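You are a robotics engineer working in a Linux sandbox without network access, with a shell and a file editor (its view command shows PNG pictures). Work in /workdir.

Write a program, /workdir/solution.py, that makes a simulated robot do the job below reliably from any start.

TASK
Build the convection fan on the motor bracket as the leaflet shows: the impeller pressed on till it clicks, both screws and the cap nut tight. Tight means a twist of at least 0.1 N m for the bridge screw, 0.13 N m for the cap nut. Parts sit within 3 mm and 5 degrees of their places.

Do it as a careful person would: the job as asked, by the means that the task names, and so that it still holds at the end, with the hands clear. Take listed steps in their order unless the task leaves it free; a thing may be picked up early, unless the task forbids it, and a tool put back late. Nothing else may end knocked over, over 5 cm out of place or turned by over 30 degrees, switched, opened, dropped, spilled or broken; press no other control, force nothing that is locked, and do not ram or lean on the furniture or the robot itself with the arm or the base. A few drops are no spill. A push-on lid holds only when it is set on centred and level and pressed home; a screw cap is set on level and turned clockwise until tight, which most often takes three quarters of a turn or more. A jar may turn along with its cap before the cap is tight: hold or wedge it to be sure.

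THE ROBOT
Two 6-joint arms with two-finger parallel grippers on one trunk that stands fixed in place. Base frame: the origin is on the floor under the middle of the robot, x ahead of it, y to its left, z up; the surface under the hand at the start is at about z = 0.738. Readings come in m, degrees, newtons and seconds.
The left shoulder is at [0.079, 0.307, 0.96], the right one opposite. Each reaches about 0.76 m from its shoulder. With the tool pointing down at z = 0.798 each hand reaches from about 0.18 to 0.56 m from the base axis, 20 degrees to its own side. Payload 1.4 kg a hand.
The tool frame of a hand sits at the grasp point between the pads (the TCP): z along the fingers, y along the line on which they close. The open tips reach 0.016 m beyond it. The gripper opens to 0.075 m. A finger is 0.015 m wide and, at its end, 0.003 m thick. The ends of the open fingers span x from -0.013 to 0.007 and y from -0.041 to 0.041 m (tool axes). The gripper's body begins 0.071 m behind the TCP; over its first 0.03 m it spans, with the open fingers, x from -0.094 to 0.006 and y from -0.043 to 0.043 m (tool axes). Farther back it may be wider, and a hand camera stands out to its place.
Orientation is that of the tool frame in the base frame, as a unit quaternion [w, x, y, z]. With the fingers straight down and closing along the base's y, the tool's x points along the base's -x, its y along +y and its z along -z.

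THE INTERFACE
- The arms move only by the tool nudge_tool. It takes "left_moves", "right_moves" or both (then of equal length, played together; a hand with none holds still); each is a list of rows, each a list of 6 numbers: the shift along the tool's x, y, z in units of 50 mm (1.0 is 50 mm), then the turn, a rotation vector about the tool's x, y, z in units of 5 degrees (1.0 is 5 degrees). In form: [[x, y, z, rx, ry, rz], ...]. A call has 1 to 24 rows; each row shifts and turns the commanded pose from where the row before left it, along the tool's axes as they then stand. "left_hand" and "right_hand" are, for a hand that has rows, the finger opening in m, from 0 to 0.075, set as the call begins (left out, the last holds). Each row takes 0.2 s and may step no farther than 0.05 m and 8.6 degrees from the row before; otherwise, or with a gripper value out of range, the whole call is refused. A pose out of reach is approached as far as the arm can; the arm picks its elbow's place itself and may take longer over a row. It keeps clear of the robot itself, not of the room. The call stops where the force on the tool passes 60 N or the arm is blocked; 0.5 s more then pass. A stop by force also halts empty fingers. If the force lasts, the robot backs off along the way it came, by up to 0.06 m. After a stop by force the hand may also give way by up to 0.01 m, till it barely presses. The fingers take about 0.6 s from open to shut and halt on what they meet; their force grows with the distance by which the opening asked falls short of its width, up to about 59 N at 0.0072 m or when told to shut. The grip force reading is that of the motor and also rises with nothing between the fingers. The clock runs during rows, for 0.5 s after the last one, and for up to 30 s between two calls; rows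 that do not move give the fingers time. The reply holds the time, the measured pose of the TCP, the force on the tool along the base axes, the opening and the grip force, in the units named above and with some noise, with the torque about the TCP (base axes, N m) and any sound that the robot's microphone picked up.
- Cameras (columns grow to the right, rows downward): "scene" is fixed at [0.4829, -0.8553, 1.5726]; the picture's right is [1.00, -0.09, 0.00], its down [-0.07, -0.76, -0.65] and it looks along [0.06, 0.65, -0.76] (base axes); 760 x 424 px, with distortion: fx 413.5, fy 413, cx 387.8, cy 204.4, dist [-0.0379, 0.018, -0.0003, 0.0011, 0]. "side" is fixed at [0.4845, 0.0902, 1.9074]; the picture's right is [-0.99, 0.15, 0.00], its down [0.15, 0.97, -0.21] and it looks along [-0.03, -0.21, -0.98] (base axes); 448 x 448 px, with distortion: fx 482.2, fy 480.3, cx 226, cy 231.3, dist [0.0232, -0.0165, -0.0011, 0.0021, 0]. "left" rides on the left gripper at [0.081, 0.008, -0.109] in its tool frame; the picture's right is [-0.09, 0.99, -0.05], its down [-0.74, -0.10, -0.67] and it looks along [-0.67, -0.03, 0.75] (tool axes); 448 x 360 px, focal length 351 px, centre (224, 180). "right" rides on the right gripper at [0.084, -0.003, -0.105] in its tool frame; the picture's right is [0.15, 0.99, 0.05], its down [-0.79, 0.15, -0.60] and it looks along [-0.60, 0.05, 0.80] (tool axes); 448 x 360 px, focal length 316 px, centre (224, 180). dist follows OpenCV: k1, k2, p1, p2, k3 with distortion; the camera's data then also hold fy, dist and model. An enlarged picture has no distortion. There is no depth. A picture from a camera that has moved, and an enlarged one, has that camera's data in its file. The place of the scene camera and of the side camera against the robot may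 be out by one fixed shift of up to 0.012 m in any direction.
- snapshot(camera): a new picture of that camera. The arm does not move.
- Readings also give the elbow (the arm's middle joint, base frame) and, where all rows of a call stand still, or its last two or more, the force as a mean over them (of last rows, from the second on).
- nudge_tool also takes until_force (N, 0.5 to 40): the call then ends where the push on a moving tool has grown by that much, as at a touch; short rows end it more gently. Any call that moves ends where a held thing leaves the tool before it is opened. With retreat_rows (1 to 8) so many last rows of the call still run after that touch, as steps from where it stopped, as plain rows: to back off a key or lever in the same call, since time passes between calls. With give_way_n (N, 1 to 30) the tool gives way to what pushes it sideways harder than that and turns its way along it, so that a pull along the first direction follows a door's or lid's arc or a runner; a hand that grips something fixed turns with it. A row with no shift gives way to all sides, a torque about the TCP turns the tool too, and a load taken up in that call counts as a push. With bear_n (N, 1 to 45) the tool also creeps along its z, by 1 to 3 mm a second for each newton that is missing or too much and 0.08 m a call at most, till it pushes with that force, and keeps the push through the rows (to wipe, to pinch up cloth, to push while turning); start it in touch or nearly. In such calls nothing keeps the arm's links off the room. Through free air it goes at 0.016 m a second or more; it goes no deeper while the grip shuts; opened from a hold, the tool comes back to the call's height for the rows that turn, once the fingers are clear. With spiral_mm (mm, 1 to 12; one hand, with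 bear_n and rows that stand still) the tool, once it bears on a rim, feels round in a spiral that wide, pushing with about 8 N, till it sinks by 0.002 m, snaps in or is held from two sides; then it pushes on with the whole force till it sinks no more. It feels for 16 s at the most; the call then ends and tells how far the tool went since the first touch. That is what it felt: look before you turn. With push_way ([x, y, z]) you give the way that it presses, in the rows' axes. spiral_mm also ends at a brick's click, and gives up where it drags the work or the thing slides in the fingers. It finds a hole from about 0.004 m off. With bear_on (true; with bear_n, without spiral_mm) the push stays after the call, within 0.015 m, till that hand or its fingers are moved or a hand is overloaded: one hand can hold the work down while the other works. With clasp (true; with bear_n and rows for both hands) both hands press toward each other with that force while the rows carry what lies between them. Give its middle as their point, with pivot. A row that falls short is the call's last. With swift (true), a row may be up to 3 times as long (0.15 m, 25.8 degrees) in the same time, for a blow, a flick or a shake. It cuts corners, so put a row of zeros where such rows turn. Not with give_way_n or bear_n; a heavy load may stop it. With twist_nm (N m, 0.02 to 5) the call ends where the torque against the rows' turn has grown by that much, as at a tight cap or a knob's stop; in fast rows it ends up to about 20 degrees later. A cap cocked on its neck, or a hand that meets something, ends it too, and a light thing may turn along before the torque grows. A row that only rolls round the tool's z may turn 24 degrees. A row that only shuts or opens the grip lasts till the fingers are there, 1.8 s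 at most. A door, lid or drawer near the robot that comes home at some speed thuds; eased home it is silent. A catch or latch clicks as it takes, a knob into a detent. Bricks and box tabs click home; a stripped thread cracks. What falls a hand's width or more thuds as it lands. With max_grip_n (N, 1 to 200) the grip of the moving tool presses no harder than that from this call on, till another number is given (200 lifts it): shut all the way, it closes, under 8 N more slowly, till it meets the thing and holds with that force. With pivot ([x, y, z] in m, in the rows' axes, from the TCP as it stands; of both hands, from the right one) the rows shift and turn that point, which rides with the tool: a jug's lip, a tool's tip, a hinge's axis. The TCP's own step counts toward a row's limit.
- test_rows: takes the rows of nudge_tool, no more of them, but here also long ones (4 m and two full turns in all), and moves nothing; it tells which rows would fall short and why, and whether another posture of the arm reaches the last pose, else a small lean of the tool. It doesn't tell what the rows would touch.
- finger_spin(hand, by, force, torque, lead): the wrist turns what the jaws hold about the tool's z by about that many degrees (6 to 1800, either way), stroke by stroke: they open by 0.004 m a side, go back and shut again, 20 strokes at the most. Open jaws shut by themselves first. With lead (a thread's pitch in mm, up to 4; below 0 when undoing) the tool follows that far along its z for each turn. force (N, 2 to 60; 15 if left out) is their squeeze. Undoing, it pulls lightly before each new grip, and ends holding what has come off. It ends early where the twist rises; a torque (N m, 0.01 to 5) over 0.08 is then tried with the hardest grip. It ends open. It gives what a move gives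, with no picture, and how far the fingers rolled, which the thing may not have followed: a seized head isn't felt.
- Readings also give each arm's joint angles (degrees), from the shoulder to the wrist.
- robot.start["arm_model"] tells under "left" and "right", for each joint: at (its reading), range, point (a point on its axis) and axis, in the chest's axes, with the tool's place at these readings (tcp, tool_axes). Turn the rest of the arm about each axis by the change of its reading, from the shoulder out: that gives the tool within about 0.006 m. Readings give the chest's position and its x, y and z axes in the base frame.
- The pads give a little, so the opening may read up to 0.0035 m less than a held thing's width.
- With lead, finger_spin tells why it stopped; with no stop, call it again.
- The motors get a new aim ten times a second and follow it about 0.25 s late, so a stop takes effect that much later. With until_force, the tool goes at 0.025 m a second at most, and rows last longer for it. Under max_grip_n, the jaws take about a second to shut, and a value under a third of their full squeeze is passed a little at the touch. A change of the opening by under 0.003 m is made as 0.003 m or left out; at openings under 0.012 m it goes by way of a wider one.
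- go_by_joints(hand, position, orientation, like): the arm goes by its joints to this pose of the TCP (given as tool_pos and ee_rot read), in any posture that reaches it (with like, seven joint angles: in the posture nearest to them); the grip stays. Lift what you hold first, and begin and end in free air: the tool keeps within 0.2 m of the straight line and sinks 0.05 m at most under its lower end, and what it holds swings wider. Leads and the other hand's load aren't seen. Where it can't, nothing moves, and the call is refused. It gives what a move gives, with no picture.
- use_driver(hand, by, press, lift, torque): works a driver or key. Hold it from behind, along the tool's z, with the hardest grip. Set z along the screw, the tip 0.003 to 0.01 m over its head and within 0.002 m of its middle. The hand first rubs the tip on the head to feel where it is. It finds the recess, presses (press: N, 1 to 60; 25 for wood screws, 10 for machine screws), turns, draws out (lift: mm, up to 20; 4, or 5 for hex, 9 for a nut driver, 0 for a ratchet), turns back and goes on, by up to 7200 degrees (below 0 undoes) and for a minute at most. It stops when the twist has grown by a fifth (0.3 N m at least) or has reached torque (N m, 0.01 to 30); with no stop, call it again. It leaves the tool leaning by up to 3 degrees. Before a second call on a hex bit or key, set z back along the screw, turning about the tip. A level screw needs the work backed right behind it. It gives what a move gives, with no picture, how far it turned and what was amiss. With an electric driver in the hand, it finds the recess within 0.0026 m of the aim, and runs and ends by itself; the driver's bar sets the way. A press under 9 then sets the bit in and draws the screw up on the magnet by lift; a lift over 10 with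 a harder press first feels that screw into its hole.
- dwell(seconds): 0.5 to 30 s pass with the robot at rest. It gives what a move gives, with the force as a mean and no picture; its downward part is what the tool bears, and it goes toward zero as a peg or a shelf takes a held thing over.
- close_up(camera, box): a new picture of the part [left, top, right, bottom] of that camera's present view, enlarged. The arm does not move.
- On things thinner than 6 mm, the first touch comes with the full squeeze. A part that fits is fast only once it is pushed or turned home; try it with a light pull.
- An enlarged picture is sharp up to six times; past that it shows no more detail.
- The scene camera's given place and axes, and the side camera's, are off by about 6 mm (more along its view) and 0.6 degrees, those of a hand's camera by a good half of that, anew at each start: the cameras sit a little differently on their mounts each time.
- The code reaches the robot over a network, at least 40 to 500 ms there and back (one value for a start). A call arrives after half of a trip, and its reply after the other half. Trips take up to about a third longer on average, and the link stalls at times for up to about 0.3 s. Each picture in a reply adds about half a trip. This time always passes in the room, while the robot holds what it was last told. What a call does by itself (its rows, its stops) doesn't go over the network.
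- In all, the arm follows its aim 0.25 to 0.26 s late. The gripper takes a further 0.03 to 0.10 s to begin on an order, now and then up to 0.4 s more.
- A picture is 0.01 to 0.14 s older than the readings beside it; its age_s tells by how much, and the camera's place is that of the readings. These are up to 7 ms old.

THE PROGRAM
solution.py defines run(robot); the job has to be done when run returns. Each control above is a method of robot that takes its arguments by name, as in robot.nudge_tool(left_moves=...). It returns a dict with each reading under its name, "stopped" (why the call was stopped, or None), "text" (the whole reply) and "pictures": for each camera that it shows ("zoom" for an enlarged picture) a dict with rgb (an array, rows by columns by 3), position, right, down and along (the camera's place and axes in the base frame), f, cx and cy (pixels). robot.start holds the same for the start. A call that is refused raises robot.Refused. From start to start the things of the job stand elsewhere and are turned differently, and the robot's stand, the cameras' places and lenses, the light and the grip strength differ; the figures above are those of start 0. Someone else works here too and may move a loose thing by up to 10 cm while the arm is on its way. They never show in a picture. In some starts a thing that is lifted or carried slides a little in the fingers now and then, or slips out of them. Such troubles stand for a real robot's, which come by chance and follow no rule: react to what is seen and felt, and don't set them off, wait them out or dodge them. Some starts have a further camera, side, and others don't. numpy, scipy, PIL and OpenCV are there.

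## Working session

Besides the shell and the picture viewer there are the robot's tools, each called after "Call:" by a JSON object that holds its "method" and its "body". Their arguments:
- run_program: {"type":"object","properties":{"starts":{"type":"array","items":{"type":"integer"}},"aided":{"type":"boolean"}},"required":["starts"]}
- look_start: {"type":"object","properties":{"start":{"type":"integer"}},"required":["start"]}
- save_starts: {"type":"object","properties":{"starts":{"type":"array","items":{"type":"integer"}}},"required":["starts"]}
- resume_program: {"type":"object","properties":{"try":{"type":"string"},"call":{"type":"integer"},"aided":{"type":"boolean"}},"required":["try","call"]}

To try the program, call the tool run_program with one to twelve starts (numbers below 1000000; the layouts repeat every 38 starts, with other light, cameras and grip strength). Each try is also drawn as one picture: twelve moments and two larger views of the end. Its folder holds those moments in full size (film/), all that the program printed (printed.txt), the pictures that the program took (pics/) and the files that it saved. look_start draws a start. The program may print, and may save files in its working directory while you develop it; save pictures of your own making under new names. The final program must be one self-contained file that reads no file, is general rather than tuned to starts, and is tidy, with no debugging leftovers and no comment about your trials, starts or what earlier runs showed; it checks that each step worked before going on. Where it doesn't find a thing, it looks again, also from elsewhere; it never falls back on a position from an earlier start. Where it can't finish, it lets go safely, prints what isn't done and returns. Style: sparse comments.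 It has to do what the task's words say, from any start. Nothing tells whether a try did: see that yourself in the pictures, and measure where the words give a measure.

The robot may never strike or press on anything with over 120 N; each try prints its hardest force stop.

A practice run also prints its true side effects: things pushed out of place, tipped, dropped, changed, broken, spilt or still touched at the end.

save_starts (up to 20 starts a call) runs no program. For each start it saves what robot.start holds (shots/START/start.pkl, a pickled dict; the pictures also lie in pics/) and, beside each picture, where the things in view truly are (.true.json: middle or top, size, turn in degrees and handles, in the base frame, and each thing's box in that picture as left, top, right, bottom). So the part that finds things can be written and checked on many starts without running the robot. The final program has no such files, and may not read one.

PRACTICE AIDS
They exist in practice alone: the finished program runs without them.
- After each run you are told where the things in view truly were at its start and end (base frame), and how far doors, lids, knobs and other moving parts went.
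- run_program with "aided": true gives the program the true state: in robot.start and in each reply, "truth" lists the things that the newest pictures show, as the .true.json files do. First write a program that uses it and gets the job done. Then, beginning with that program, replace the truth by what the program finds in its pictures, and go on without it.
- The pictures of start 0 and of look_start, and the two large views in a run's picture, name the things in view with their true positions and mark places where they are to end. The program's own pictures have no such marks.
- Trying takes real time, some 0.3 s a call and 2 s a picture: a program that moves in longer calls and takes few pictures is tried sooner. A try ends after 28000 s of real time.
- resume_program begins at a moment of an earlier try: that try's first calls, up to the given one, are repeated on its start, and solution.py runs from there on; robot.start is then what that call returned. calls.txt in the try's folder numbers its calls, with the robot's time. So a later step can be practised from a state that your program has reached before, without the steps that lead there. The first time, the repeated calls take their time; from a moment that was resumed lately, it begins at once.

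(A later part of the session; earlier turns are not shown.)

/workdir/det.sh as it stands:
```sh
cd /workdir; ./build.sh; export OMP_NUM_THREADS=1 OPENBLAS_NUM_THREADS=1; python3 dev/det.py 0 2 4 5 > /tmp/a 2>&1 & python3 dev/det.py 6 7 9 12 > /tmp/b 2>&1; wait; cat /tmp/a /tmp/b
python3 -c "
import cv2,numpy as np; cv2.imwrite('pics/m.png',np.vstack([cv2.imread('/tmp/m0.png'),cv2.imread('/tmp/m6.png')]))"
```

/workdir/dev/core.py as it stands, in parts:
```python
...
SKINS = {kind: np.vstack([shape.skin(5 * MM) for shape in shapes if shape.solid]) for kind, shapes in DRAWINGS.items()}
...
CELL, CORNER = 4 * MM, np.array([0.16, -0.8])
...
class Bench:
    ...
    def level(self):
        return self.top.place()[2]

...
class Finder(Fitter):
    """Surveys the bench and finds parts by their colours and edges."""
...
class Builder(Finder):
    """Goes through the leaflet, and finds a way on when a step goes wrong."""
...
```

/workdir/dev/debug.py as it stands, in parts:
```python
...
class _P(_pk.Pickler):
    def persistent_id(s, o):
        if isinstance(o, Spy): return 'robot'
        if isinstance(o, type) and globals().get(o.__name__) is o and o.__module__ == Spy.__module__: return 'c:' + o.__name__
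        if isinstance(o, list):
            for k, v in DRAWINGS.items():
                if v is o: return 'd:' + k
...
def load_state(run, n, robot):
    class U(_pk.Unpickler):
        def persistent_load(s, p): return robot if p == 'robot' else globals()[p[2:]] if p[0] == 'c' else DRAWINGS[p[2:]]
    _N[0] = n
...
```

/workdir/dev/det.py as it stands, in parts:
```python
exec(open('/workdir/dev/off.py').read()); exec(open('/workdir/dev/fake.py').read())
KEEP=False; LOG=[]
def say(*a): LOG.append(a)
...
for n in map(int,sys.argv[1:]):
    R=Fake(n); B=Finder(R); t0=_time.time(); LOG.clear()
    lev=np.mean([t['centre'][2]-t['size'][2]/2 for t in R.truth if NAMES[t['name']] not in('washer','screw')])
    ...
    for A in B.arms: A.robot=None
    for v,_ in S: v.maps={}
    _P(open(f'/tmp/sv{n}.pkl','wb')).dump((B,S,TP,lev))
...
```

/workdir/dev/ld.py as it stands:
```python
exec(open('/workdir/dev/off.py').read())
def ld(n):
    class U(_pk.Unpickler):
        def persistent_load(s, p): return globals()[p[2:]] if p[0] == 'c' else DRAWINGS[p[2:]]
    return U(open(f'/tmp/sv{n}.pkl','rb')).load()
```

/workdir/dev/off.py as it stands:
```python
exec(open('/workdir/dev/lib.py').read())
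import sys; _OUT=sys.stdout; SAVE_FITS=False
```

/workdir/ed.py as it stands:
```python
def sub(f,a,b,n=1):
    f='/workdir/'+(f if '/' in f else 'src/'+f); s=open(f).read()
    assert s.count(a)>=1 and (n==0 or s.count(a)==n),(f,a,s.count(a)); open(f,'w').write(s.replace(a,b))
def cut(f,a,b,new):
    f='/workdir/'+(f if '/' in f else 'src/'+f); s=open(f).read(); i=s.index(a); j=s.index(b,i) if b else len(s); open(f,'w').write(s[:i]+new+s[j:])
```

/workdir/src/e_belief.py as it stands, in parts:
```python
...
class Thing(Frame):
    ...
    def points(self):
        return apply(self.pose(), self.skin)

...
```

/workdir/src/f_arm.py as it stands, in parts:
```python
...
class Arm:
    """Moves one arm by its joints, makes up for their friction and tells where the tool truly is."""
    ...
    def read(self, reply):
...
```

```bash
        self.travel(arm, over(rim(), self.mounted['bracket'].place()[2] + seat.top + 0.015 - rim()[2]))
        self.inspect(arm, rim())
        arm.relax()
        if thing.kind == 'screw':
            self.touch(arm, guide, seat.rim * [1.27, 1, 1], over)
        for attempt in range(6):
            down, way = arm.downward(thing.local()[:3, 3])
            arm.follow(arm.line(over(rim(), -depth()), over(rim() - way * 4 * MM, 0), 4 * MM))
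            if attempt % 2 == 0:
                self.inspect(arm, rim(), self.fixed if attempt == 2 else ())
            offset = rot(UP * 2.4 * attempt)[0] * 0.45 * MM * np.sqrt(attempt)
            yaw = bearing(over(rim(), 0)[:3, 1]) if thing.kind in ('stator', 'bridge') else None
            arm.trim(thing.local()[:3, 3], rim() + offset, 0.3 * MM if seat.guide == 'bracket' else 0.5 * MM, yaw, False)
            way = 4.5 * MM - depth()
            arm.follow([arm.q + down * way * share for share in (0.25, 0.5, 0.75, 1)], free=False)
            say('peck', thing.kind, attempt, (thing.place() - rim()) / MM, arm.reply[arm.side + '_contact_force'], rel(thing))
            if depth() < 2.2 * MM:
                self.wiggle(arm, arm.pose(), 5 * MM)
                say('wiggled', (thing.place() - rim()) / MM, rel(thing))
            if depth() > 2.2 * MM:
                return
        raise Trouble(f'the {thing.kind} does not go on')

    def slide(self, arm, seat, over, short):
        """Lowers a threaded part to its seat, or `short` of it, and works it past snags. Gives the height left."""
        thing, home, snags = arm.held, self.mounted['bracket'].place(seat.place), 0

        def height():
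            return (thing.place() - home)[2]
        while snags < 3 and height() > short + 1.2 * MM:
            wanted = max(height() - (0.016 if height() + seat.place[2] > 0.09 else 0.01), short or -3 * MM)
            arm.follow(arm.line(over(home, height()), over(home, wanted), 4 * MM), free=False)
            stuck = height()
            if stuck > max(wanted + 3 * MM, (5 if thing.kind == 'impeller' else 2) * MM):
                say('stuck', wanted / MM, (thing.place() - home) / MM, arm.reply[arm.side + '_contact_force'], rel(thing))
                arm.follow([arm.joints(over(home, stuck + 1.5 * MM))], free=False)
                self.wiggle(arm, over(home, stuck), 9 * MM)
                snags += 1
            elif wanted <= short:
                break
        say('slid', short / MM, (thing.place() - home) / MM, arm.reply[arm.side + '_contact_force'], rel(thing))
        return height()

    def press(self, arm, seat, over):
        """Pushes the held part on, harder and harder, till it clicks."""
        home, arm.heard = self.mounted['bracket'].place(seat.place), ''
        for push in range(8, 63, 6):
            arm.send(arm.rows_to(arm.command(arm.joints(over(home, (arm.held.place() - home)[2])), push=push)) + [STILL])
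            say('press', push, (arm.held.place() - home) / MM, arm.reply[arm.side + '_contact_force'], rel(arm.held))
            if 'click' in arm.heard or 'snap' in arm.heard:
                return True
        return False

    def mount(self, arm, seat, goal, short):
        thing, bracket = arm.held, self.mounted['bracket']
        goal = inv(bracket.pose()) @ goal

        def over(point, height):
            return pose(point + UP * height, (bracket.pose() @ goal)[:3, :3]) @ inv(thing.local())
        say('MOUNT', thing.kind, arm.side, 'short', short / MM, 'q', arm.joints(over(bracket.place(seat.place), 0)) / DEG)
        self.thread(arm, seat, over)
        left = self.slide(arm, seat, over, short)
        if left > min(short + 2.5 * MM, 4.5 * MM) if thing.kind in THREADS else left > seat.top - seat.place[2] - 4 * MM:
            raise Trouble(f'the {thing.kind} does not go in far enough')
        clicked = thing.kind != 'impeller' or self.press(arm, seat, over)
        self.release(arm)
        thing.fix(bracket, bracket.pose() @ (pose(seat.place) if thing.kind == 'bridge' else goal))
        thing.loosen(thing.doubt(deviations(0.2, 2, 1.5, 0.5) if thing.kind == 'rotor' else deviations(0.5, 2, 0.5, 0.7)))
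        if seat.guide == 'rotor' or thing.kind == 'stator':
            self.mounted['rotor'].loosen(self.mounted['rotor'].doubt(deviations(0.05, 0, 0.5, 0)))
        self.review(arm)
        if not self.look(arm, thing, thing.doubt(deviations(0.3, 10, 1, 2)), np.pi * (thing.kind in ('disc', 'impeller'))):
            say('unseen', rel(thing))
            raise Lost(thing)
        say('seated', thing.local()[:3, 3] / MM, thing.local()[:2, 2] / DEG, rel(thing))
        if thing.local()[2, 3] - seat.place[2] > (3 * MM if clicked else MM):
            raise Trouble(f'the {thing.kind} is not home')
        self.mounted[thing.kind], seat.part = thing, thing

    def review(self, arm):
        """Measures the whole fan anew, in case it has shifted on the bench."""
        bracket = self.mounted['bracket']
        view = self.zoom(arm.side, bracket.place(UP * 0.04), 0.08)
        self.measure(view, bracket, bracket.doubt(deviations(3, 0, 0, 3)), 0.5)
        self.measure_others(view, bracket.place(), 0.13, bracket)

    def sector(self, arm, space, tool, axis, width):
        """The longest run of clockwise turns about a vertical axis through which the hand can take this pose."""
        def free(turn):
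            T = yawed(turn, axis) @ pose(-axis) @ tool
            q = arm.joints(T)
            return slack(q) > 2 * DEG and min(space.hand_room(T, width, apply(T, TIP)[2] + 4 * MM), space.link_room(q)) > 3 * MM
        turns = arm.joints(tool)[5] - np.arange(-104, 105, 8) * DEG
        return max((list(run) for good, run in itertools.groupby(turns, free) if good), key=len, default=[])

    def tighten(self, seat, arms):
        """Turns a screw or the nut with the fingers until two strokes in a row end on the twist."""
        thing, bracket, (tight, level, torque) = seat.part, self.mounted['bracket'], THREADS[seat.kind]
        width = GRIPS[thing.kind][0][2] * MM
        opening = width + 9 * MM

        def at(turn, lift=0.0):
            return pose(bracket.place([seat.place[0], 0, level + lift]), hand_axes(turn)) @ pose(-TIP)
        turns, arm = max(((self.sector(arm, Space(self, arm, (thing,)), at(0), thing.place(), opening), arm)
                          for arm in arms), key=lambda pair: len(pair[0]) - 2 * pair[1].parked)
        if len(turns) < 4:
            raise Trouble(f'there is no room to turn the {thing.kind}')
        say('TIGHTEN', arm.side, turns[0] / DEG, turns[-1] / DEG)
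        self.travel(arm, at(turns[0], 0.027), opening)
        self.review(arm)
        self.look(arm, thing)
        arm.go(at(turns[0]), 4 * MM)
        stops, strokes = 0, int(7.5 * 360 * DEG / (turns[0] - turns[-1] - 12 * DEG)) + 2
        for stroke in range(strokes):
            if stroke % 4 == 0:
                arm.relax()
            start = arm.q[5]
            ended = arm.follow([arm.q] + [arm.joints(at(turn)) for turn in turns], 0, 0, False, twist_nm=torque)
            say('stroke', stroke, ended, round((arm.q[5] - start) / DEG), apply(inv(bracket.pose()) @ arm.pose(), TIP) / MM, round(arm.width / MM, 1), rel(thing), tr('rotor')[:1] and tr('rotor')[0][1], tr('bracket'))
            stops = 0 if ended else 1 + stops * (arm.q[5] - start < 50 * DEG)
            gripped = arm.width > width - 4 * MM
            arm.grip(opening, 1)
            if stops == 2 or not gripped:
                break
            back = [arm.joints(at(turn, MM)) for turn in turns[::-1]]
            arm.follow([q for q in back[:-1] if q[5] < arm.q[5]] + back[-1:], rest=0, free=False)
        arm.rise(0.027, 5 * MM)
        thing.fix(bracket, bracket.pose() @ pose([seat.place[0], 0, tight]))
        thing.loosen(thing.doubt(deviations(0.2, 1, 0.5, 0)))
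        self.review(arm)
        seen = self.look(arm, thing, thing.doubt(deviations(0.3, 4, 0.5, 0)))
        say('tight', seen, thing.local()[:3, 3] / MM, rel(thing))
        if not (seen or gripped):
            raise Lost(thing)
        if stops < 2 or thing.local()[2, 3] > tight + 1.5 * MM:
            raise Trouble(f'the {thing.kind} is not tight yet')

    def wedge(self, arm):
        """Puts shut fingertips between two vanes of the impeller, so that the rotor cannot turn along."""
        impeller = self.mounted['impeller']
        space, toward = Space(self, arm, (impeller,)), bearing(arm.base - impeller.place())

        def at(gap, tilt, roll, lift=0.0):
            gap += wrap(yaw_of(impeller.pose()) + np.pi / 8 - gap, np.pi / 4)
            axes = hand_axes(np.pi + (gap + toward) / 2, tilt) @ rot(UP * roll)
            return pose(impeller.place() + rot(UP * gap) @ [0.049, 0, 0.01 + lift], axes) @ pose(-TIP)

        def cost(way):
            return 2 * (way[0] - toward) ** 2 + 9 * (way[1] - 65 * DEG) ** 2 + (way[2] > 0) + sum(
                awkwardness(q) + tightness(space.room(q, 0), 0.02) for q in (arm.joints(at(*way, h)) for h in (0, 0.05)))
        first = toward + wrap(yaw_of(impeller.pose()) + np.pi / 8 - toward, np.pi / 4)
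        way = min(itertools.product(first + np.arange(-1, 2) * np.pi / 4, np.array([48, 55, 65, 75]) * DEG,
                                    np.array([-90, 90]) * DEG), key=cost)
        say('WEDGE', np.array(way) / DEG, toward / DEG, cost(way))
        self.travel(arm, at(*way, 0.05), 0.003)
        arm.relax()
        for lift in (0.022, 0):
            if not self.look(arm, impeller, impeller.doubt(deviations(0.5, 0.3, 0.3, 4)), np.pi):
                raise Trouble('the impeller cannot be made out')
            arm.go(at(*way, lift), 5 * MM)
        arm.busy = True

E
python3 - <<'E'
from ed import *
sub('i_plan.py','''    """One way for an arm to take a thing that stands at T."""
''','''    """One way for an arm to take a thing that stands at T."""
    blind = False
''')
sub('f_arm.py','''    def balls(''','''    def holding(self):
        return self.held is not None and self.width > max(self.hold.width - 7 * MM, 2 * MM)

    def balls(''')
sub('e_belief.py','''        self.height = self.skin[:, 2].max()
''','')
sub('k_find.py','''CELL, CORNER = 4 * MM, np.array([0.16, -0.8])
''','''# Where the hands survey from: the bearing toward the middle, the distance, and the tilt, roll and lean of the tool.
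LOOKOUTS = [(-35, 0.27, 8, 0, 0), (5, 0.27, 8, 0, 0), (45, 0.27, 8, 0, 0), (45, 0.42, 24, 100, 0), (5, 0.45, 27, 100, 0),
            (5, 0.45, 24, 100, 30), (45, 0.45, 24, 100, 30), (5, 0.45, 27, -100, 0), (-30, 0.42, 24, -100, 0)]


def attitudes(kind, fallen):
    """How a part may lie on the bench, the usual way first."""
    usual = {'screw': LYING['screw'], 'washer': pose(UP * 0.012)}.get(kind, np.eye(4))
    if not fallen or kind == 'screw':
        return [usual]
    return [usual] + [np.eye(4)] * (kind == 'washer') + [LYING[kind] for _ in range(kind in LYING)]
''')
cut('k_find.py','def carve(','def in_reach','''def carve(sights, level):
    """The cells of the space over the bench through which no picture shows the bare bench."""
    clear = np.zeros((56, 400, 200), np.uint8)
    for view, C in sights:
        bare = cv2.erode(cv2.medianBlur(view.tones()['bench'].astype(np.uint8), 3), None)
        lens = np.array([[view.f, 0, view.centre[0]], [0, view.f, view.centre[1]], [0, 0, 1]]) @ inv(C)[:3]
        for k, layer in enumerate(clear):
            plane = np.array([[CELL, 0, CORNER[0]], [0, CELL, CORNER[1]], [0, 0, level + k * CELL], [0, 0, 1]])
            layer |= cv2.warpPerspective(bare, lens @ plane, layer.shape[::-1], flags=cv2.WARP_INVERSE_MAP)
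    return clear == 0


def opened(mask, size):
    return cv2.morphologyEx(mask.astype(np.uint8), cv2.MORPH_OPEN, np.ones((size, size), np.uint8))


def filled(shape, outlines):
    mask = np.zeros(shape, np.uint8)
    for points in outlines:
        cv2.fillConvexPoly(mask, cv2.convexHull(points.round().clip(-3000, 3000).astype(np.int32)), 1)
    return mask


''')
sub('k_find.py','class Finder(Hands)','class Finder(Fitter)')
sub('k_find.py','self.fresh, self.doubts = {}, Counter()','self.fresh, self.doubts, self.last_seen, self.eyes = {}, Counter(), {}, []')
cut('k_find.py','    def confirm(',None,'''    def likeness(self, view, kind, T):
        """The fit of a part near T, if its edges and its colours are there."""
        thing = self.add(kind, T, np.zeros(6))
        thing.fix(view.frame, T)
        fit = self.compare(view, thing, thing.doubt(deviations(2 + 50 * thing.size, 3, 1, 5), pivot=thing.middle), np.pi)
        if fit:
            thing.fix(self.top, view.frame.pose() @ fit.T)
            points, names = probes(kind, inv(fit.T)[:3, 3])
            colour = self.tone_share(view, view.tones(), apply(thing.pose(), points), names)
            say('confirm', view.cam, kind, thing.place() / MM, f'{fit.score:.2f} {fit.share:.2f} {fit.count} {colour:.2f} {self.overlap(thing):.2f}'); DBG(view, thing, fit)
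            if not (fit.good(0.55) and fit.share > 0.7 and colour > 0.55 and self.overlap(thing) < 0.2):
                fit = None
        self.forget(thing)
        return fit

    def confirm(self, camera, kind, T):
        """Takes an enlarged picture of a candidate, and adds the part in the attitude that matches best."""
        thing = self.add(kind, T, np.zeros(6))
        centre, crowded = thing.place(thing.middle), self.overlap(thing) > 0.4
        self.forget(thing)
        view = None if crowded else self.zoom(camera, centre, 1.3 * thing.size + 0.01)
        found = []
        for attitude in attitudes(kind, kind in self.last_seen) if view else []:
            ray, middle = centre - view.frame.place(), apply(attitude, thing.middle)
            spot = centre + ray * (self.level() + middle[2] - centre[2]) / ray[2]
            fit = self.likeness(view, kind, pose(spot - middle) @ attitude)
            found += [(fit, attitude)] if fit else []
        if found:
            fit, attitude = max(found, key=lambda pair: pair[0].score - 0.003 * pair[0].strain)
            T = view.frame.pose() @ fit.T @ inv(attitude)
            thing = self.add(kind, yawed(yaw_of(T), [*T[:2, 3], self.level()]) @ attitude,
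                             deviations(100, 4 if kind in self.last_seen else 0.1, 0.1, 20))
            self.take(view, thing, fit)
            self.fresh[thing] = camera if camera in self.fixed else None
            say('FOUND', kind, thing.place(thing.middle) / MM, round(thing.pose()[2, 2], 1), tr(kind))
            if kind == 'washer' and attitude[2, 3] and not self.known('rest'):
                self.fresh[self.add('rest', pose([*thing.place()[:2], self.level()]), deviations(4, 0.1, 0.1, 5))] = None

    def known(self, kind):
        return [thing for thing in self.things if thing.kind == kind]

    def missing(self):
        return PARTS - Counter(thing.kind for thing in self.things)

    def spot(self, camera, view):
        """Looks for all missing parts in a picture."""
        outlines = [view.pixels(apply(inv(view.frame.pose()) @ thing.pose(), shape.skin(5 * MM)))
                    for thing in self.things for shape in thing.shapes if shape.solid and thing.kind != 'rest']
        known = cv2.dilate(filled(view.rgb.shape[:2], [u for u in outlines if view.inside(u, -20).any()]), None) > 0
        tones = {tone: mask | known if tone == 'bench' else mask & ~known for tone, mask in view.tones().items()}
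        for kind in self.missing():
            found = [entry for attitude in attitudes(kind, kind == 'rotor' and kind in self.last_seen)
                     for entry in self.candidates(view, tones, kind, attitude)]
            for score, T in sorted(found, key=lambda entry: -entry[0])[:self.missing()[kind] + 2]:
                if self.missing()[kind]:
                    say('cand', kind, T[:3, 3] / MM, round(score, 2))
                    self.confirm(camera, kind, T)

    def shows(self, view, thing):
        points = apply(inv(view.frame.pose()) @ thing.pose(), thing.skin[::1 + len(thing.skin) // 60])
        return np.mean(view.inside(view.pixels(points), 8) & ~self.hider(view, thing)(points))

    def scan(self, camera, view):
        """Gets its bearings from the large known things, checks fresh finds from this side, and looks for more."""
        large = [thing for thing in self.things if thing.size > 0.029 and self.shows(view, thing) > 0.4]
        for thing in sorted(large, key=lambda thing: -thing.size):
            self.measure(view, thing, least=0.55)
        if self.things and np.trace(self.belief.relation(view.frame, self.things[0])[1][:2, :2]) > 0.012 ** 2:
            return
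        for thing in [thing for thing in self.things if self.fresh.get(thing, camera) != camera and self.shows(view, thing) > 0.7]:
            close = self.zoom(camera, thing.place(thing.middle), 1.3 * thing.size + 0.01)
            if self.measure(close, thing, thing.doubt(deviations(1, 0, 0, 3), pivot=thing.middle), 0.5, np.pi):
                del self.fresh[thing]
            elif self.shows(view, thing) > 0.9:
                say('unconfirmed', thing.kind, camera)
                self.doubts[thing] += 1
                if self.doubts[thing] > 2:
                    self.forget(thing)
        self.spot(camera, view)

    def visit(self, arm, inward, radius, tilt, roll, lean):
        heading = inward * arm.mirror * DEG
        axes = hand_axes(heading, tilt * DEG, lean * arm.mirror * DEG) @ rot(UP * roll * arm.mirror * DEG)
        self.travel(arm, pose(arm.base + rot(UP * heading) @ [radius, 0, 0.085 if roll else 0.06], axes), 0.075)

    def peer(self, point):
        """Brings a hand's camera close over a point, from a side that it has not looked from yet. Gives that arm."""
        options = []
        for arm, tilt, roll, lean, distance in itertools.product(
                self.arms, (0, 0.25, 0.5, 0.75), (-1.6, -0.8, 0, 0.8, 1.6), (-0.45, 0, 0.45), (0.13, 0.2)):
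            axes = hand_axes(bearing(point - arm.base), tilt, lean) @ rot(UP * roll)
            T = pose(point, axes) @ pose([0.4 * (distance - 0.05), 0, -distance])
            eye = apply(T, arm.mount[:3, 3])
            cost = (0.3 * awkwardness(arm.joints(T)) + 2 * angle_between(eye - point, UP) ** 2 + 5 * distance + 0.5 * arm.parked
                    + sum(3 * np.exp(-(norm(eye - other) / 0.08) ** 2) for other in self.eyes[-4:]))
            options.append((cost, arm, T, eye))
        spaces = {arm: Space(self, arm) for arm in self.arms}
        for cost, arm, T, eye in sorted(options, key=lambda option: option[0]):
            if cost < np.inf and spaces[arm].room(arm.joints(T), 0.075) > 0.02:
                self.eyes.append(eye)
                self.travel(arm, T, 0.075)
                return arm
        return None

    def fixed_views(self, points, radius):
        for arm in self.arms:
            self.park(arm)
        for camera, point in itertools.product(self.fixed, points):
            view = self.zoom(camera, np.array([*point[:2], self.level()]), radius)
            if view:
                yield camera, view

    def close_views(self, points):
        for point in points:
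            arm = self.peer(np.array([*point[:2], self.level()]))
            if arm:
                yield arm.side, self.shoot(arm.side)

    def wide_views(self):
        yield from self.fixed_views([(0.5, -0.1), (0.5, 0.2), (0.5, -0.4)], 0.2)
        for arm, stop in itertools.product(self.arms, LOOKOUTS):
            self.visit(arm, *stop)
            view = self.shoot(arm.side)
            self.measure_fingers(arm, view)
            yield arm.side, view

    def search(self, kind):
        """Looks for one more part of a kind: where it was last, then all over the bench."""
        count, near = len(self.known(kind)), [self.last_seen[kind]] if kind in self.last_seen else []
        grid = [(x, y) for y in np.arange(-0.54, 0.5, 0.14) for x in (0.3, 0.46, 0.62)]
        tours = [self.close_views(near * 2), self.fixed_views(near, 0.16), self.wide_views()] if near else []
        say('SEARCH', kind, near, tr(kind))
        for camera, view in itertools.chain(*tours, self.close_views(grid)):
            self.scan(camera, view)
            if len(self.known(kind)) > count:
                return True
        return False

    def chart(self, solid):
        """Maps the bench's outline, and all that stands on it besides the parts."""
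        _, labels, stats, _ = cv2.connectedComponentsWithStats(opened(~solid[0], 5))
        top = filled(labels.shape, [np.argwhere(labels == 1 + stats[1:, cv2.CC_STAT_AREA].argmax())[:, ::-1]])
        self.shore = cv2.distanceTransform(top, cv2.DIST_L2, 5) * CELL
        known = cv2.dilate(filled(top.shape, [cells(thing.points()) for thing in self.things]), None)
        foot = opened(solid[0] & (self.shore > 2 * CELL) & (known == 0), 4)
        heights = foot * np.maximum(solid.cumprod(0).sum(0), 61 * (solid[32:54].mean(0) > 0.9))
        _, labels, stats, _ = cv2.connectedComponentsWithStats(opened(foot, 31))
        heights = np.where(labels > 0, np.minimum(2 + 1.3 * (labels > 0).cumsum(1), 61), heights)  # leaflets lean back
        x, y = np.meshgrid(*(CORNER[k] + CELL * np.arange(top.shape[1 - k]) for k in (0, 1)))
        beyond = cv2.distanceTransform(1 - top, cv2.DIST_L2, 5) * CELL
        heights[(abs(beyond - 0.06) < CELL / 2) & (y < -0.4) & (x > 0.4)] = 50  # the next table
        body = np.arange(62)[:, None, None] < heights
        k, j, i = np.nonzero(body & ~binary_erosion(body, border_value=1))
        points = np.column_stack([x[j, i], y[j, i], self.level() + (k + 0.5) * CELL])
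        self.clutter = points[in_reach(points)]

    def survey(self):
        sights, arms = [], {arm.side: arm for arm in self.arms}
        for arm in self.arms:
            arm.relax()
        for camera, view in self.wide_views():
            self.scan(camera, view)
            sights.append((view, arms.get(camera), arms[camera].q if camera in arms else None))
        if self.missing():
            self.search(next(iter(self.missing())))
        for frame in [self.top] + self.known('bracket'):  # from here on, the map is held to these two
            now = self.belief.x[frame.own]
            self.belief.learn(lambda: self.belief.x[frame.own] - now, frame.own, np.diag(deviations(0.2, 0.2, 1, 0.2) ** -2))
        self.chart(carve([(view, arm.pose(q) @ arm.camera.local() if arm else view.frame.pose())
                          for view, arm, q in sights], self.level()))

''')
sub('a_geom.py','from scipy.spatial import C','from scipy.ndimage import binary_erosion\nfrom scipy.spatial import C')
E
cat > src/l_job.py <<'E'

# ---------------------------------------------------------------- the job

PLATE = np.array([0.08, 0.055])
DETOUR = {'rotor': 3.5, 'impeller': 2.5}


class Builder(Finder):
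    """Goes through the leaflet, and finds a way on when a step goes wrong."""

    def __init__(self, robot):
        super().__init__(robot)
        self.seats, self.site, self.builder, self.bad_sites, self.prepared = leaflet(), None, None, [], set()

    def loose(self, kind=None):
        seated = [seat.part for seat in self.seats]
        return [thing for thing in self.things
                if thing not in seated and thing.kind not in ('bracket', 'rest') and kind in (None, thing.kind)]

    def carrier(self):
        return next((arm for arm in self.arms if arm.held), None)

    def outlook(self, thing):
        """A plan for a part as the fan will stand when its turn comes."""
        turn = max(k for k, seat in enumerate(self.seats) if seat.kind == thing.kind)
        earlier = [('bracket', np.zeros(3))] + [(seat.kind, seat.place) for seat in self.seats[:turn] if seat.kind != thing.kind]
        gone = [other for other in self.things if other.kind in dict(earlier)]
        return Plan(self, thing, self.seats[turn].target(self.site), gone,
                    [apply(self.site, SKINS[kind] + place) for kind, place in earlier])

    def shift(self, thing, later, limit=np.inf, depth=0):
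        """Moves a part to a handier place, or first what is in its way. Tells whether anything was moved."""
        plan = Plan(self, thing, None)
        holds = plan.some_holds()
        if limit > 7 and (not holds or holds[0].cost > 5) and self.unblock(thing, depth):
            return True
        cost, hold, T = plan.halfway(holds, later, self.builder, limit)
        say('halfway', thing.kind, len(holds), cost, limit)
        if hold:
            self.pick(hold)
            self.set_down(hold.arm, T)
        return hold is not None

    def unblock(self, thing, depth=0):
        """Moves one of the parts away that leave the fingers no room at this one."""
        tree = cKDTree(thing.points())
        gaps = {other: tree.query(other.points())[0].min() for other in self.loose() if other is not thing}
        near = [other for other in sorted(gaps, key=gaps.get)[:4] if gaps[other] < 0.15 and depth < 2]
        for group in itertools.chain(*(itertools.combinations(near, n) for n in (1, 2))):
            holds = Plan(self, thing, None, group).some_holds()
            if holds and holds[0].cost < 4.5 and any(self.shift(other, self.outlook(other), depth=depth + 1) for other in group):
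                return True
        return False

    def put_aside(self, arm):
        thing, hold = arm.held, arm.hold
        plan = Plan(self, thing, None)
        hold.grip, hold.space, hold.cost = inv(thing.local()), plan.spaces[arm], 0
        T = self.site if thing.kind == 'bracket' else plan.halfway([hold], self.outlook(thing), self.builder)[2]
        if T is None:
            raise Trouble(f'there is no place to set the {thing.kind} down')
        self.set_down(arm, T)

    def sites(self, bracket):
        """Poses for the bracket at which one arm can build the fan and the other can help, the best first."""
        parts = [(thing, thing.points()[::1 + len(thing.skin) // 60, :2]) for thing in self.loose()]
        fixed = np.vstack([self.clutter] + [rest.points() for rest in self.known('rest')])
        low, tall = (cKDTree(np.vstack([fixed[fixed[:, 2] > self.level() + z, :2], [9, 9]])) for z in (0, 0.11))
        plate = np.array(list(itertools.product(*(np.linspace(-half, half, 9) for half in PLATE), [0])))

        def cost(T, arm, moved):
            place, floor = T[:2, 3], apply(T, plate)[:, :2]
            helper = norm(place - arm.partner.base[:2])
            total = ((max(abs(norm(place - arm.base[:2]) - 0.38) - 0.025, 0) / 0.014) ** 2 + (max(helper - 0.42, 0) / 0.13) ** 2
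                     + (wrap(yaw_of(T) - bearing(place - arm.base[:2]) - np.pi / 2, np.pi) / (18 * DEG)) ** 2
                     + 150 * max(0.17 - tall.query(place)[0], 0) + 100 * max(helper - 0.66, 0))
            if total > 9 or moved and (low.query(floor)[0].min() < 0.014 or self.inland(floor).min() < 6 * MM):
                return np.inf
            for thing, points in parts:
                total += 0.5 * DETOUR.get(thing.kind, 2) * (
                    (moved and (abs((points - place) @ T[:2, :2]) - PLATE).max(1).min() < 0.012)
                    or 0.5 * (helper > 0.44 and norm(points[0] - arm.base[:2]) > 0.6))
            return total + moved * (1.5 + 2 * norm(place - bracket.place()[:2]))
        options = [(bracket.pose(), arm, False) for arm in self.arms]
        for arm, radius, inward, askew in itertools.product(
                self.arms, np.arange(0.33, 0.44, 0.01), np.arange(0, 66, 1.5) * DEG, np.arange(-30, 31, 10) * DEG):
            heading = inward * arm.mirror
            place = (arm.base + rot(UP * heading)[:, 0] * radius)[:2]
            options.append((yawed(heading + np.pi / 2 + askew, [*place, self.level()]), arm, True))
        costs = [cost(*option) for option in options]
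        for k in np.argsort(costs):
            if costs[k] < np.inf and all(norm(options[k][0][:2, 3] - bad) > 0.025 for bad in self.bad_sites * options[k][2]):
                say('site', costs[k], costs[:2], options[k][0][:2, 3], yaw_of(options[k][0]) / DEG, options[k][1].side, options[k][2])
                yield options[k]

    def place_bracket(self):
        """One move toward having the bracket where the arms can work on it. Tells when it is there."""
        if self.carrier():
            return self.put_aside(self.carrier())
        if not self.known('bracket') and not self.search('bracket'):
            raise Trouble('the bracket is not to be found')
        bracket = self.mounted['bracket'] = self.known('bracket')[0]
        for self.site, self.builder, moved in itertools.islice(self.sites(bracket), 12):
            if not moved:
                arm = self.peer(bracket.place(UP * 0.02))
                if arm and not self.look(arm, bracket, bracket.doubt(deviations(6, 0, 0, 4))):
                    raise Lost(bracket)
                return True
            gaps = {thing: (abs(apply(inv(self.site), thing.points())[:, :2]) - PLATE).max(1).min() for thing in self.loose()}
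            crowd = [thing for thing in gaps if gaps[thing] < 7 * MM]
            target = Target([self.site, self.site @ yawed(np.pi)])
            hold = Plan(self, bracket, target, crowd).direct(bracket.pose(), 9)[1]
            if hold and not crowd:
                self.site = target.best(hold.space, hold.grip, hold.width)[1]
                self.pick(hold)
                return self.set_down(hold.arm, self.site)
            if hold and any(self.shift(thing, self.outlook(thing)) for thing in crowd):
                return False
            if not Plan(self, bracket, None).some_holds() and self.unblock(bracket):
                return False
            self.bad_sites.append(self.site[:2, 3])
        raise Trouble('the bracket cannot be brought within reach')

    def prepare(self):
        """Moves one part that the growing fan would put out of reach. Tells when there is none."""
        if self.carrier():
            return self.put_aside(self.carrier())
        for thing in [thing for thing in self.loose() if thing not in self.prepared]:
            later = self.outlook(thing)
            if later.direct(thing.pose(), 4)[1] is None:
                costs = [min([hold.cost for hold in plan.some_holds()], default=HOPELESS) for plan in (Plan(self, thing, None), later)]
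                say('prepare', thing.kind, costs)
                if costs[1] > costs[0] + 1.5 and self.shift(thing, later):
                    return False
            self.prepared.add(thing)
        return True

    def fill(self, seat):
        """One move toward having the part in its seat. Tells when it is there."""
        arm, self.site = self.carrier(), self.mounted['bracket'].pose()
        if arm:
            _, goal, short = seat.target(self.site).best(Space(self, arm), inv(arm.held.local()), arm.hold.width, 2)
            arm.hold.tries += 1
            if arm.held.kind != seat.kind or goal is None or arm.hold.blind or arm.hold.tries > 3:
                return self.put_aside(arm)
            self.mount(arm, seat, goal, short)
        elif not seat.part:
            if not self.loose(seat.kind) and not self.search(seat.kind):
                raise Trouble(f'the {seat.kind} is not to be found')
            plans = [Plan(self, thing, seat.target(self.site)) for thing in self.loose(seat.kind)]
            plans = [plan for plan in plans if plan.thing.parent is not self.top] or plans
            options = sorted(((*plan.direct(plan.thing.pose(), HOPELESS), plan) for plan in plans), key=lambda option: option[0])
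            cost, hold, _ = options[0]
            say('PLAN', seat.kind, cost)
            if not any(cost > 3 and self.shift(plan.thing, plan, cost - DETOUR.get(seat.kind, 2)) for _, _, plan in options):
                if hold is None:
                    raise Trouble(f'the {seat.kind} cannot be taken where it lies')
                self.pick(hold)
        elif seat.kind == 'nut':
            self.wedge(self.builder.partner)
            self.tighten(seat, [self.builder])
            self.park(self.builder)
            self.withdraw(self.builder.partner, 0.05)
            seat.done = True
        elif seat.kind == 'screw':
            self.tighten(seat, self.arms)
            seat.done = True
        else:
            seat.done = True
        return seat.done

    def lose(self, thing):
        self.last_seen[thing.kind] = thing.place(thing.middle)
        self.things.remove(thing)
        for seat in self.seats:
            if seat.part is thing:
                seat.part = None

    def recover(self, trouble):
        """Takes stock after a trouble: what has left the fingers or its place has to be found anew."""
        lost = getattr(trouble, 'thing', None)
        for arm in sorted(self.arms, key=lambda arm: arm.busy):
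            if arm.held:
                arm.read(self.robot.dwell(seconds=1.0))
            if arm.holding() and arm.held is lost:
                arm.hold.blind, lost = True, None
            elif arm.held and not arm.holding():
                lost, arm.held = arm.held, None
                arm.drag.carry(0)
        if lost in self.things:
            self.lose(lost)
        for arm in sorted(self.arms, key=lambda arm: arm.busy):
            if not arm.parked:
                arm.relax()
                self.withdraw(arm, 0.05 if arm.busy else 0)
                if arm.partner.busy:
                    self.park(arm)

    def persist(self, move, *arguments):
        """Repeats a move until it tells that its goal is reached."""
        troubles, pending = [], None
        for _ in range(30):
            try:
                CHECKPOINT(self, pending)
                if pending:
                    self.recover(pending)
                    pending = None
                if move(*arguments):
                    return
            except (Trouble, self.robot.Refused) as trouble:
                say('TROUBLE', trouble, tr(getattr(getattr(trouble, 'thing', None), 'kind', None)))
                pending = trouble
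                troubles.append(str(trouble))
                if troubles.count(str(trouble)) > 3:
                    raise
        raise Trouble('too many moves were in vain')

    def build(self):
        if self.shore is None:
            self.survey()
        if not self.seats[0].part:
            self.persist(self.place_bracket)
            self.persist(self.prepare)
        for seat in self.seats:
            if not seat.done:
                self.persist(self.fill, seat)

    def finish(self):
        """Sets down what is still held and takes the hands away."""
        if self.carrier():
            return self.put_aside(self.carrier())
        for arm in sorted(self.arms, key=lambda arm: arm.busy):
            self.park(arm)
        return True


def run(robot):
    builder = Builder(robot)
    try:
        builder.build()
    except (Trouble, robot.Refused) as trouble:
        print(f'Stopped: {trouble}. Not done:', ', '.join(seat.kind for seat in builder.seats if not seat.done))
    try:
        builder.persist(builder.finish)
    except (Trouble, robot.Refused) as trouble:
        print(f'The hands could not be taken clear: {trouble}')
E
sed -i 's/^    blind = False$/    blind, tries = False, 0/' src/i_plan.py
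cat >> dev/debug.py <<'E'
CZ = {'rotor': 59.4, 'long spacer': 8, 'stator': 14.5, 'short spacer': 6, 'bush': 5.25, 'bridge': 4.5, 'screw': 8.2, 'disc': 6, 'collar': 6, 'impeller': 9, 'washer': 2, 'nut': 8}
def rel(thing):
    "true place of the thing's origin in the bracket's frame (if upright), its yaw and tilt"
    b = tr('bracket'); t = tr(thing.kind)
    if b: TRUTH['b'] = b
    b = TRUTH.get('b')
    if not b or not t: return 'T?'
    c, yaw, tilt = min(t, key=lambda e: norm(np.array(e[0]) * MM - thing.place(thing.middle)))
    p = rot(-UP * b[0][1] * DEG) @ (np.array(c) - b[0][0]) + [-16 * (thing.kind == 'stator'), 0, 29 - CZ.get(thing.kind, 29)]
    return f'T({p[0]:.0f},{p[1]:.0f},{p[2]:.0f} y{yaw:.0f} t{tilt})'
LIMIT = 1e9
def CHECKPOINT(B, pending):
    if _time.time() - _T0 > LIMIT: raise SystemError('time limit')
    if not pending and _N[0] > TRUTH.get('saved', -9) + 3: save_state(B); TRUTH['saved'] = _N[0]
_T0 = _time.time()
E
cat > dev/full.py <<'E'
def main(robot):
    global KEEP
    KEEP = False
    B = Builder(robot)
    try: B.build(); say('DONE')
    except (Trouble, robot.Refused) as e: say('GAVE UP', e, _tb.format_exc()); print('GAVE UP', e)
    B.persist(B.finish)
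E
./build.sh dev/full.py; ls -la runs/034_start15/*.pkl; df -h /workdir | tail -1
```

```text
-rw-r--r-- 1 agent agent  918448 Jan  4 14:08 runs/034_start15/log.pkl
-rw-r--r-- 1 agent agent 2126243 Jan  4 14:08 runs/034_start15/pics0.pkl
-rw-r--r-- 1 agent agent 3902327 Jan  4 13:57 runs/034_start15/state530.pkl
-rw-r--r-- 1 agent agent 3834212 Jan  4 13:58 runs/034_start15/state559.pkl
-rw-r--r-- 1 agent agent 3902636 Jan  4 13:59 runs/034_start15/state583.pkl
-rw-r--r-- 1 agent agent 3899982 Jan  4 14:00 runs/034_start15/state606.pkl
-rw-r--r-- 1 agent agent 3899918 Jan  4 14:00 runs/034_start15/state620.pkl
/dev/vda        252G  3.2G   78G   4% /
```

```bash
cd /workdir && python3 - <<'E'
from ed import *
sub('dev/debug.py','''        if isinstance(o, list):
''','''        if isinstance(o, Space): return 'none'
        if isinstance(o, np.ndarray):
            for k, v in SKINS.items():
                if v is o: return 's:' + k
        if isinstance(o, list):
''')
sub('dev/debug.py',"return robot if p == 'robot' else globals()","return robot if p == 'robot' else None if p == 'none' else SKINS[p[2:]] if p[0] == 's' else globals()")
sub('dev/ld.py',"return globals()","return None if p == 'none' else SKINS[p[2:]] if p[0] == 's' else globals()")
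sub('dev/det.py','B=Finder(R)','B=Builder(R)')
sub('dev/det.py','KEEP=False;','KEEP=False; Arm.relax=lambda s:0; Builder.search=lambda s,k:0;')
E
bash det.sh 2>&1 | cut -c1-200
cat > dev/plot.py <<'E'
def plot(B,k=2.):
    im=np.full((int(400*k),int(200*k),3),60,np.uint8); im[cv2.resize(B.shore,im.shape[1::-1])>0]=(30,50,30)
    def px(p): return (((p[...,:2]-CORNER)/CELL+.5)*k).astype(np.int32)
    C=B.clutter[np.argsort(B.clutter[:,2])]; col=cv2.applyColorMap((np.sqrt((C[:,2]-B.level()).clip(0,.25)/.25)*255).astype(np.uint8),cv2.COLORMAP_TURBO)[:,0]
    for (x,y),c in zip(px(C),col): im[y-1:y+1,x-1:x+1]=c
    for t in B.things:
        cv2.polylines(im,[cv2.convexHull(px(t.points()))],True,(255,255,255))
    return im,px
E
cat > /tmp/t.py <<'E'
exec(open('/workdir/dev/ld.py').read()); exec(open('/workdir/dev/plot.py').read())
ims=[]
for n in (0,2,4,5,6,7,9,12):
    B=ld(n)[0]; print(len(B.clutter)); ims.append(plot(B)[0][::-1][80:])
cv2.imwrite('pics/m.png',np.vstack([np.hstack(ims[:4]),np.hstack(ims[4:])]))
E
sed -i 's/    for v,_ in S: v.maps={}//' dev/det.py; bash det.sh 2>&1 | cut -c1-200; python3 /tmp/t.py
```

```text
Traceback (most recent call last):
  File "/workdir/dev/det.py", line 16, in <module>
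    for v,_ in S: v.maps={}
               ^
TypeError: 'NoneType' object is not iterable
Traceback (most recent call last):
  File "/workdir/dev/det.py", line 16, in <module>
    for v,_ in S: v.maps={}
               ^
TypeError: 'NoneType' object is not iterable
0 fresh [] []
0 end {} 75 14 level -3.355001965609228 []
2 fresh ['screw', 'screw', 'screw', 'screw'] [('screw', 'side'), ('screw', 'left'), ('screw', 'left'), ('screw', 'left'), ('screw', 'left'), ('screw', 'left')]
2 end {'long spacer': 1} 168 39 level -3.4239740253804163 [('screw', 17)]
4 fresh [] []
4 end {} 78 19 level -1.9362946895952193 [('screw', 17), ('screw', 15)]
5 fresh ['short spacer', 'short spacer'] []
5 end {} 96 18 level -2.368120419221631 []
6 fresh [] []
6 end {} 75 15 level -3.202979483631574 []
7 fresh ['disc', 'long spacer', 'short spacer'] []
7 end {'bracket': 1, 'impeller': 1, 'stator': 1, 'bridge': 1, 'rotor': 1, 'nut': 1, 'washer': 1, 'long spacer': 1, 'short spacer': 1, 'bush': 1, 'collar': 1, 'screw': 2} 63 9 level -10.87734545636243 
9 fresh ['rest'] []
9 end {} 85 21 level -1.716856110904219 [('screw', 14), ('rest', 13), ('screw', 16)]
12 fresh [] []
12 end {} 91 23 level -2.6306248492847795 []
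23929
22877
19692
29394
22163
28456
27926
24461
```

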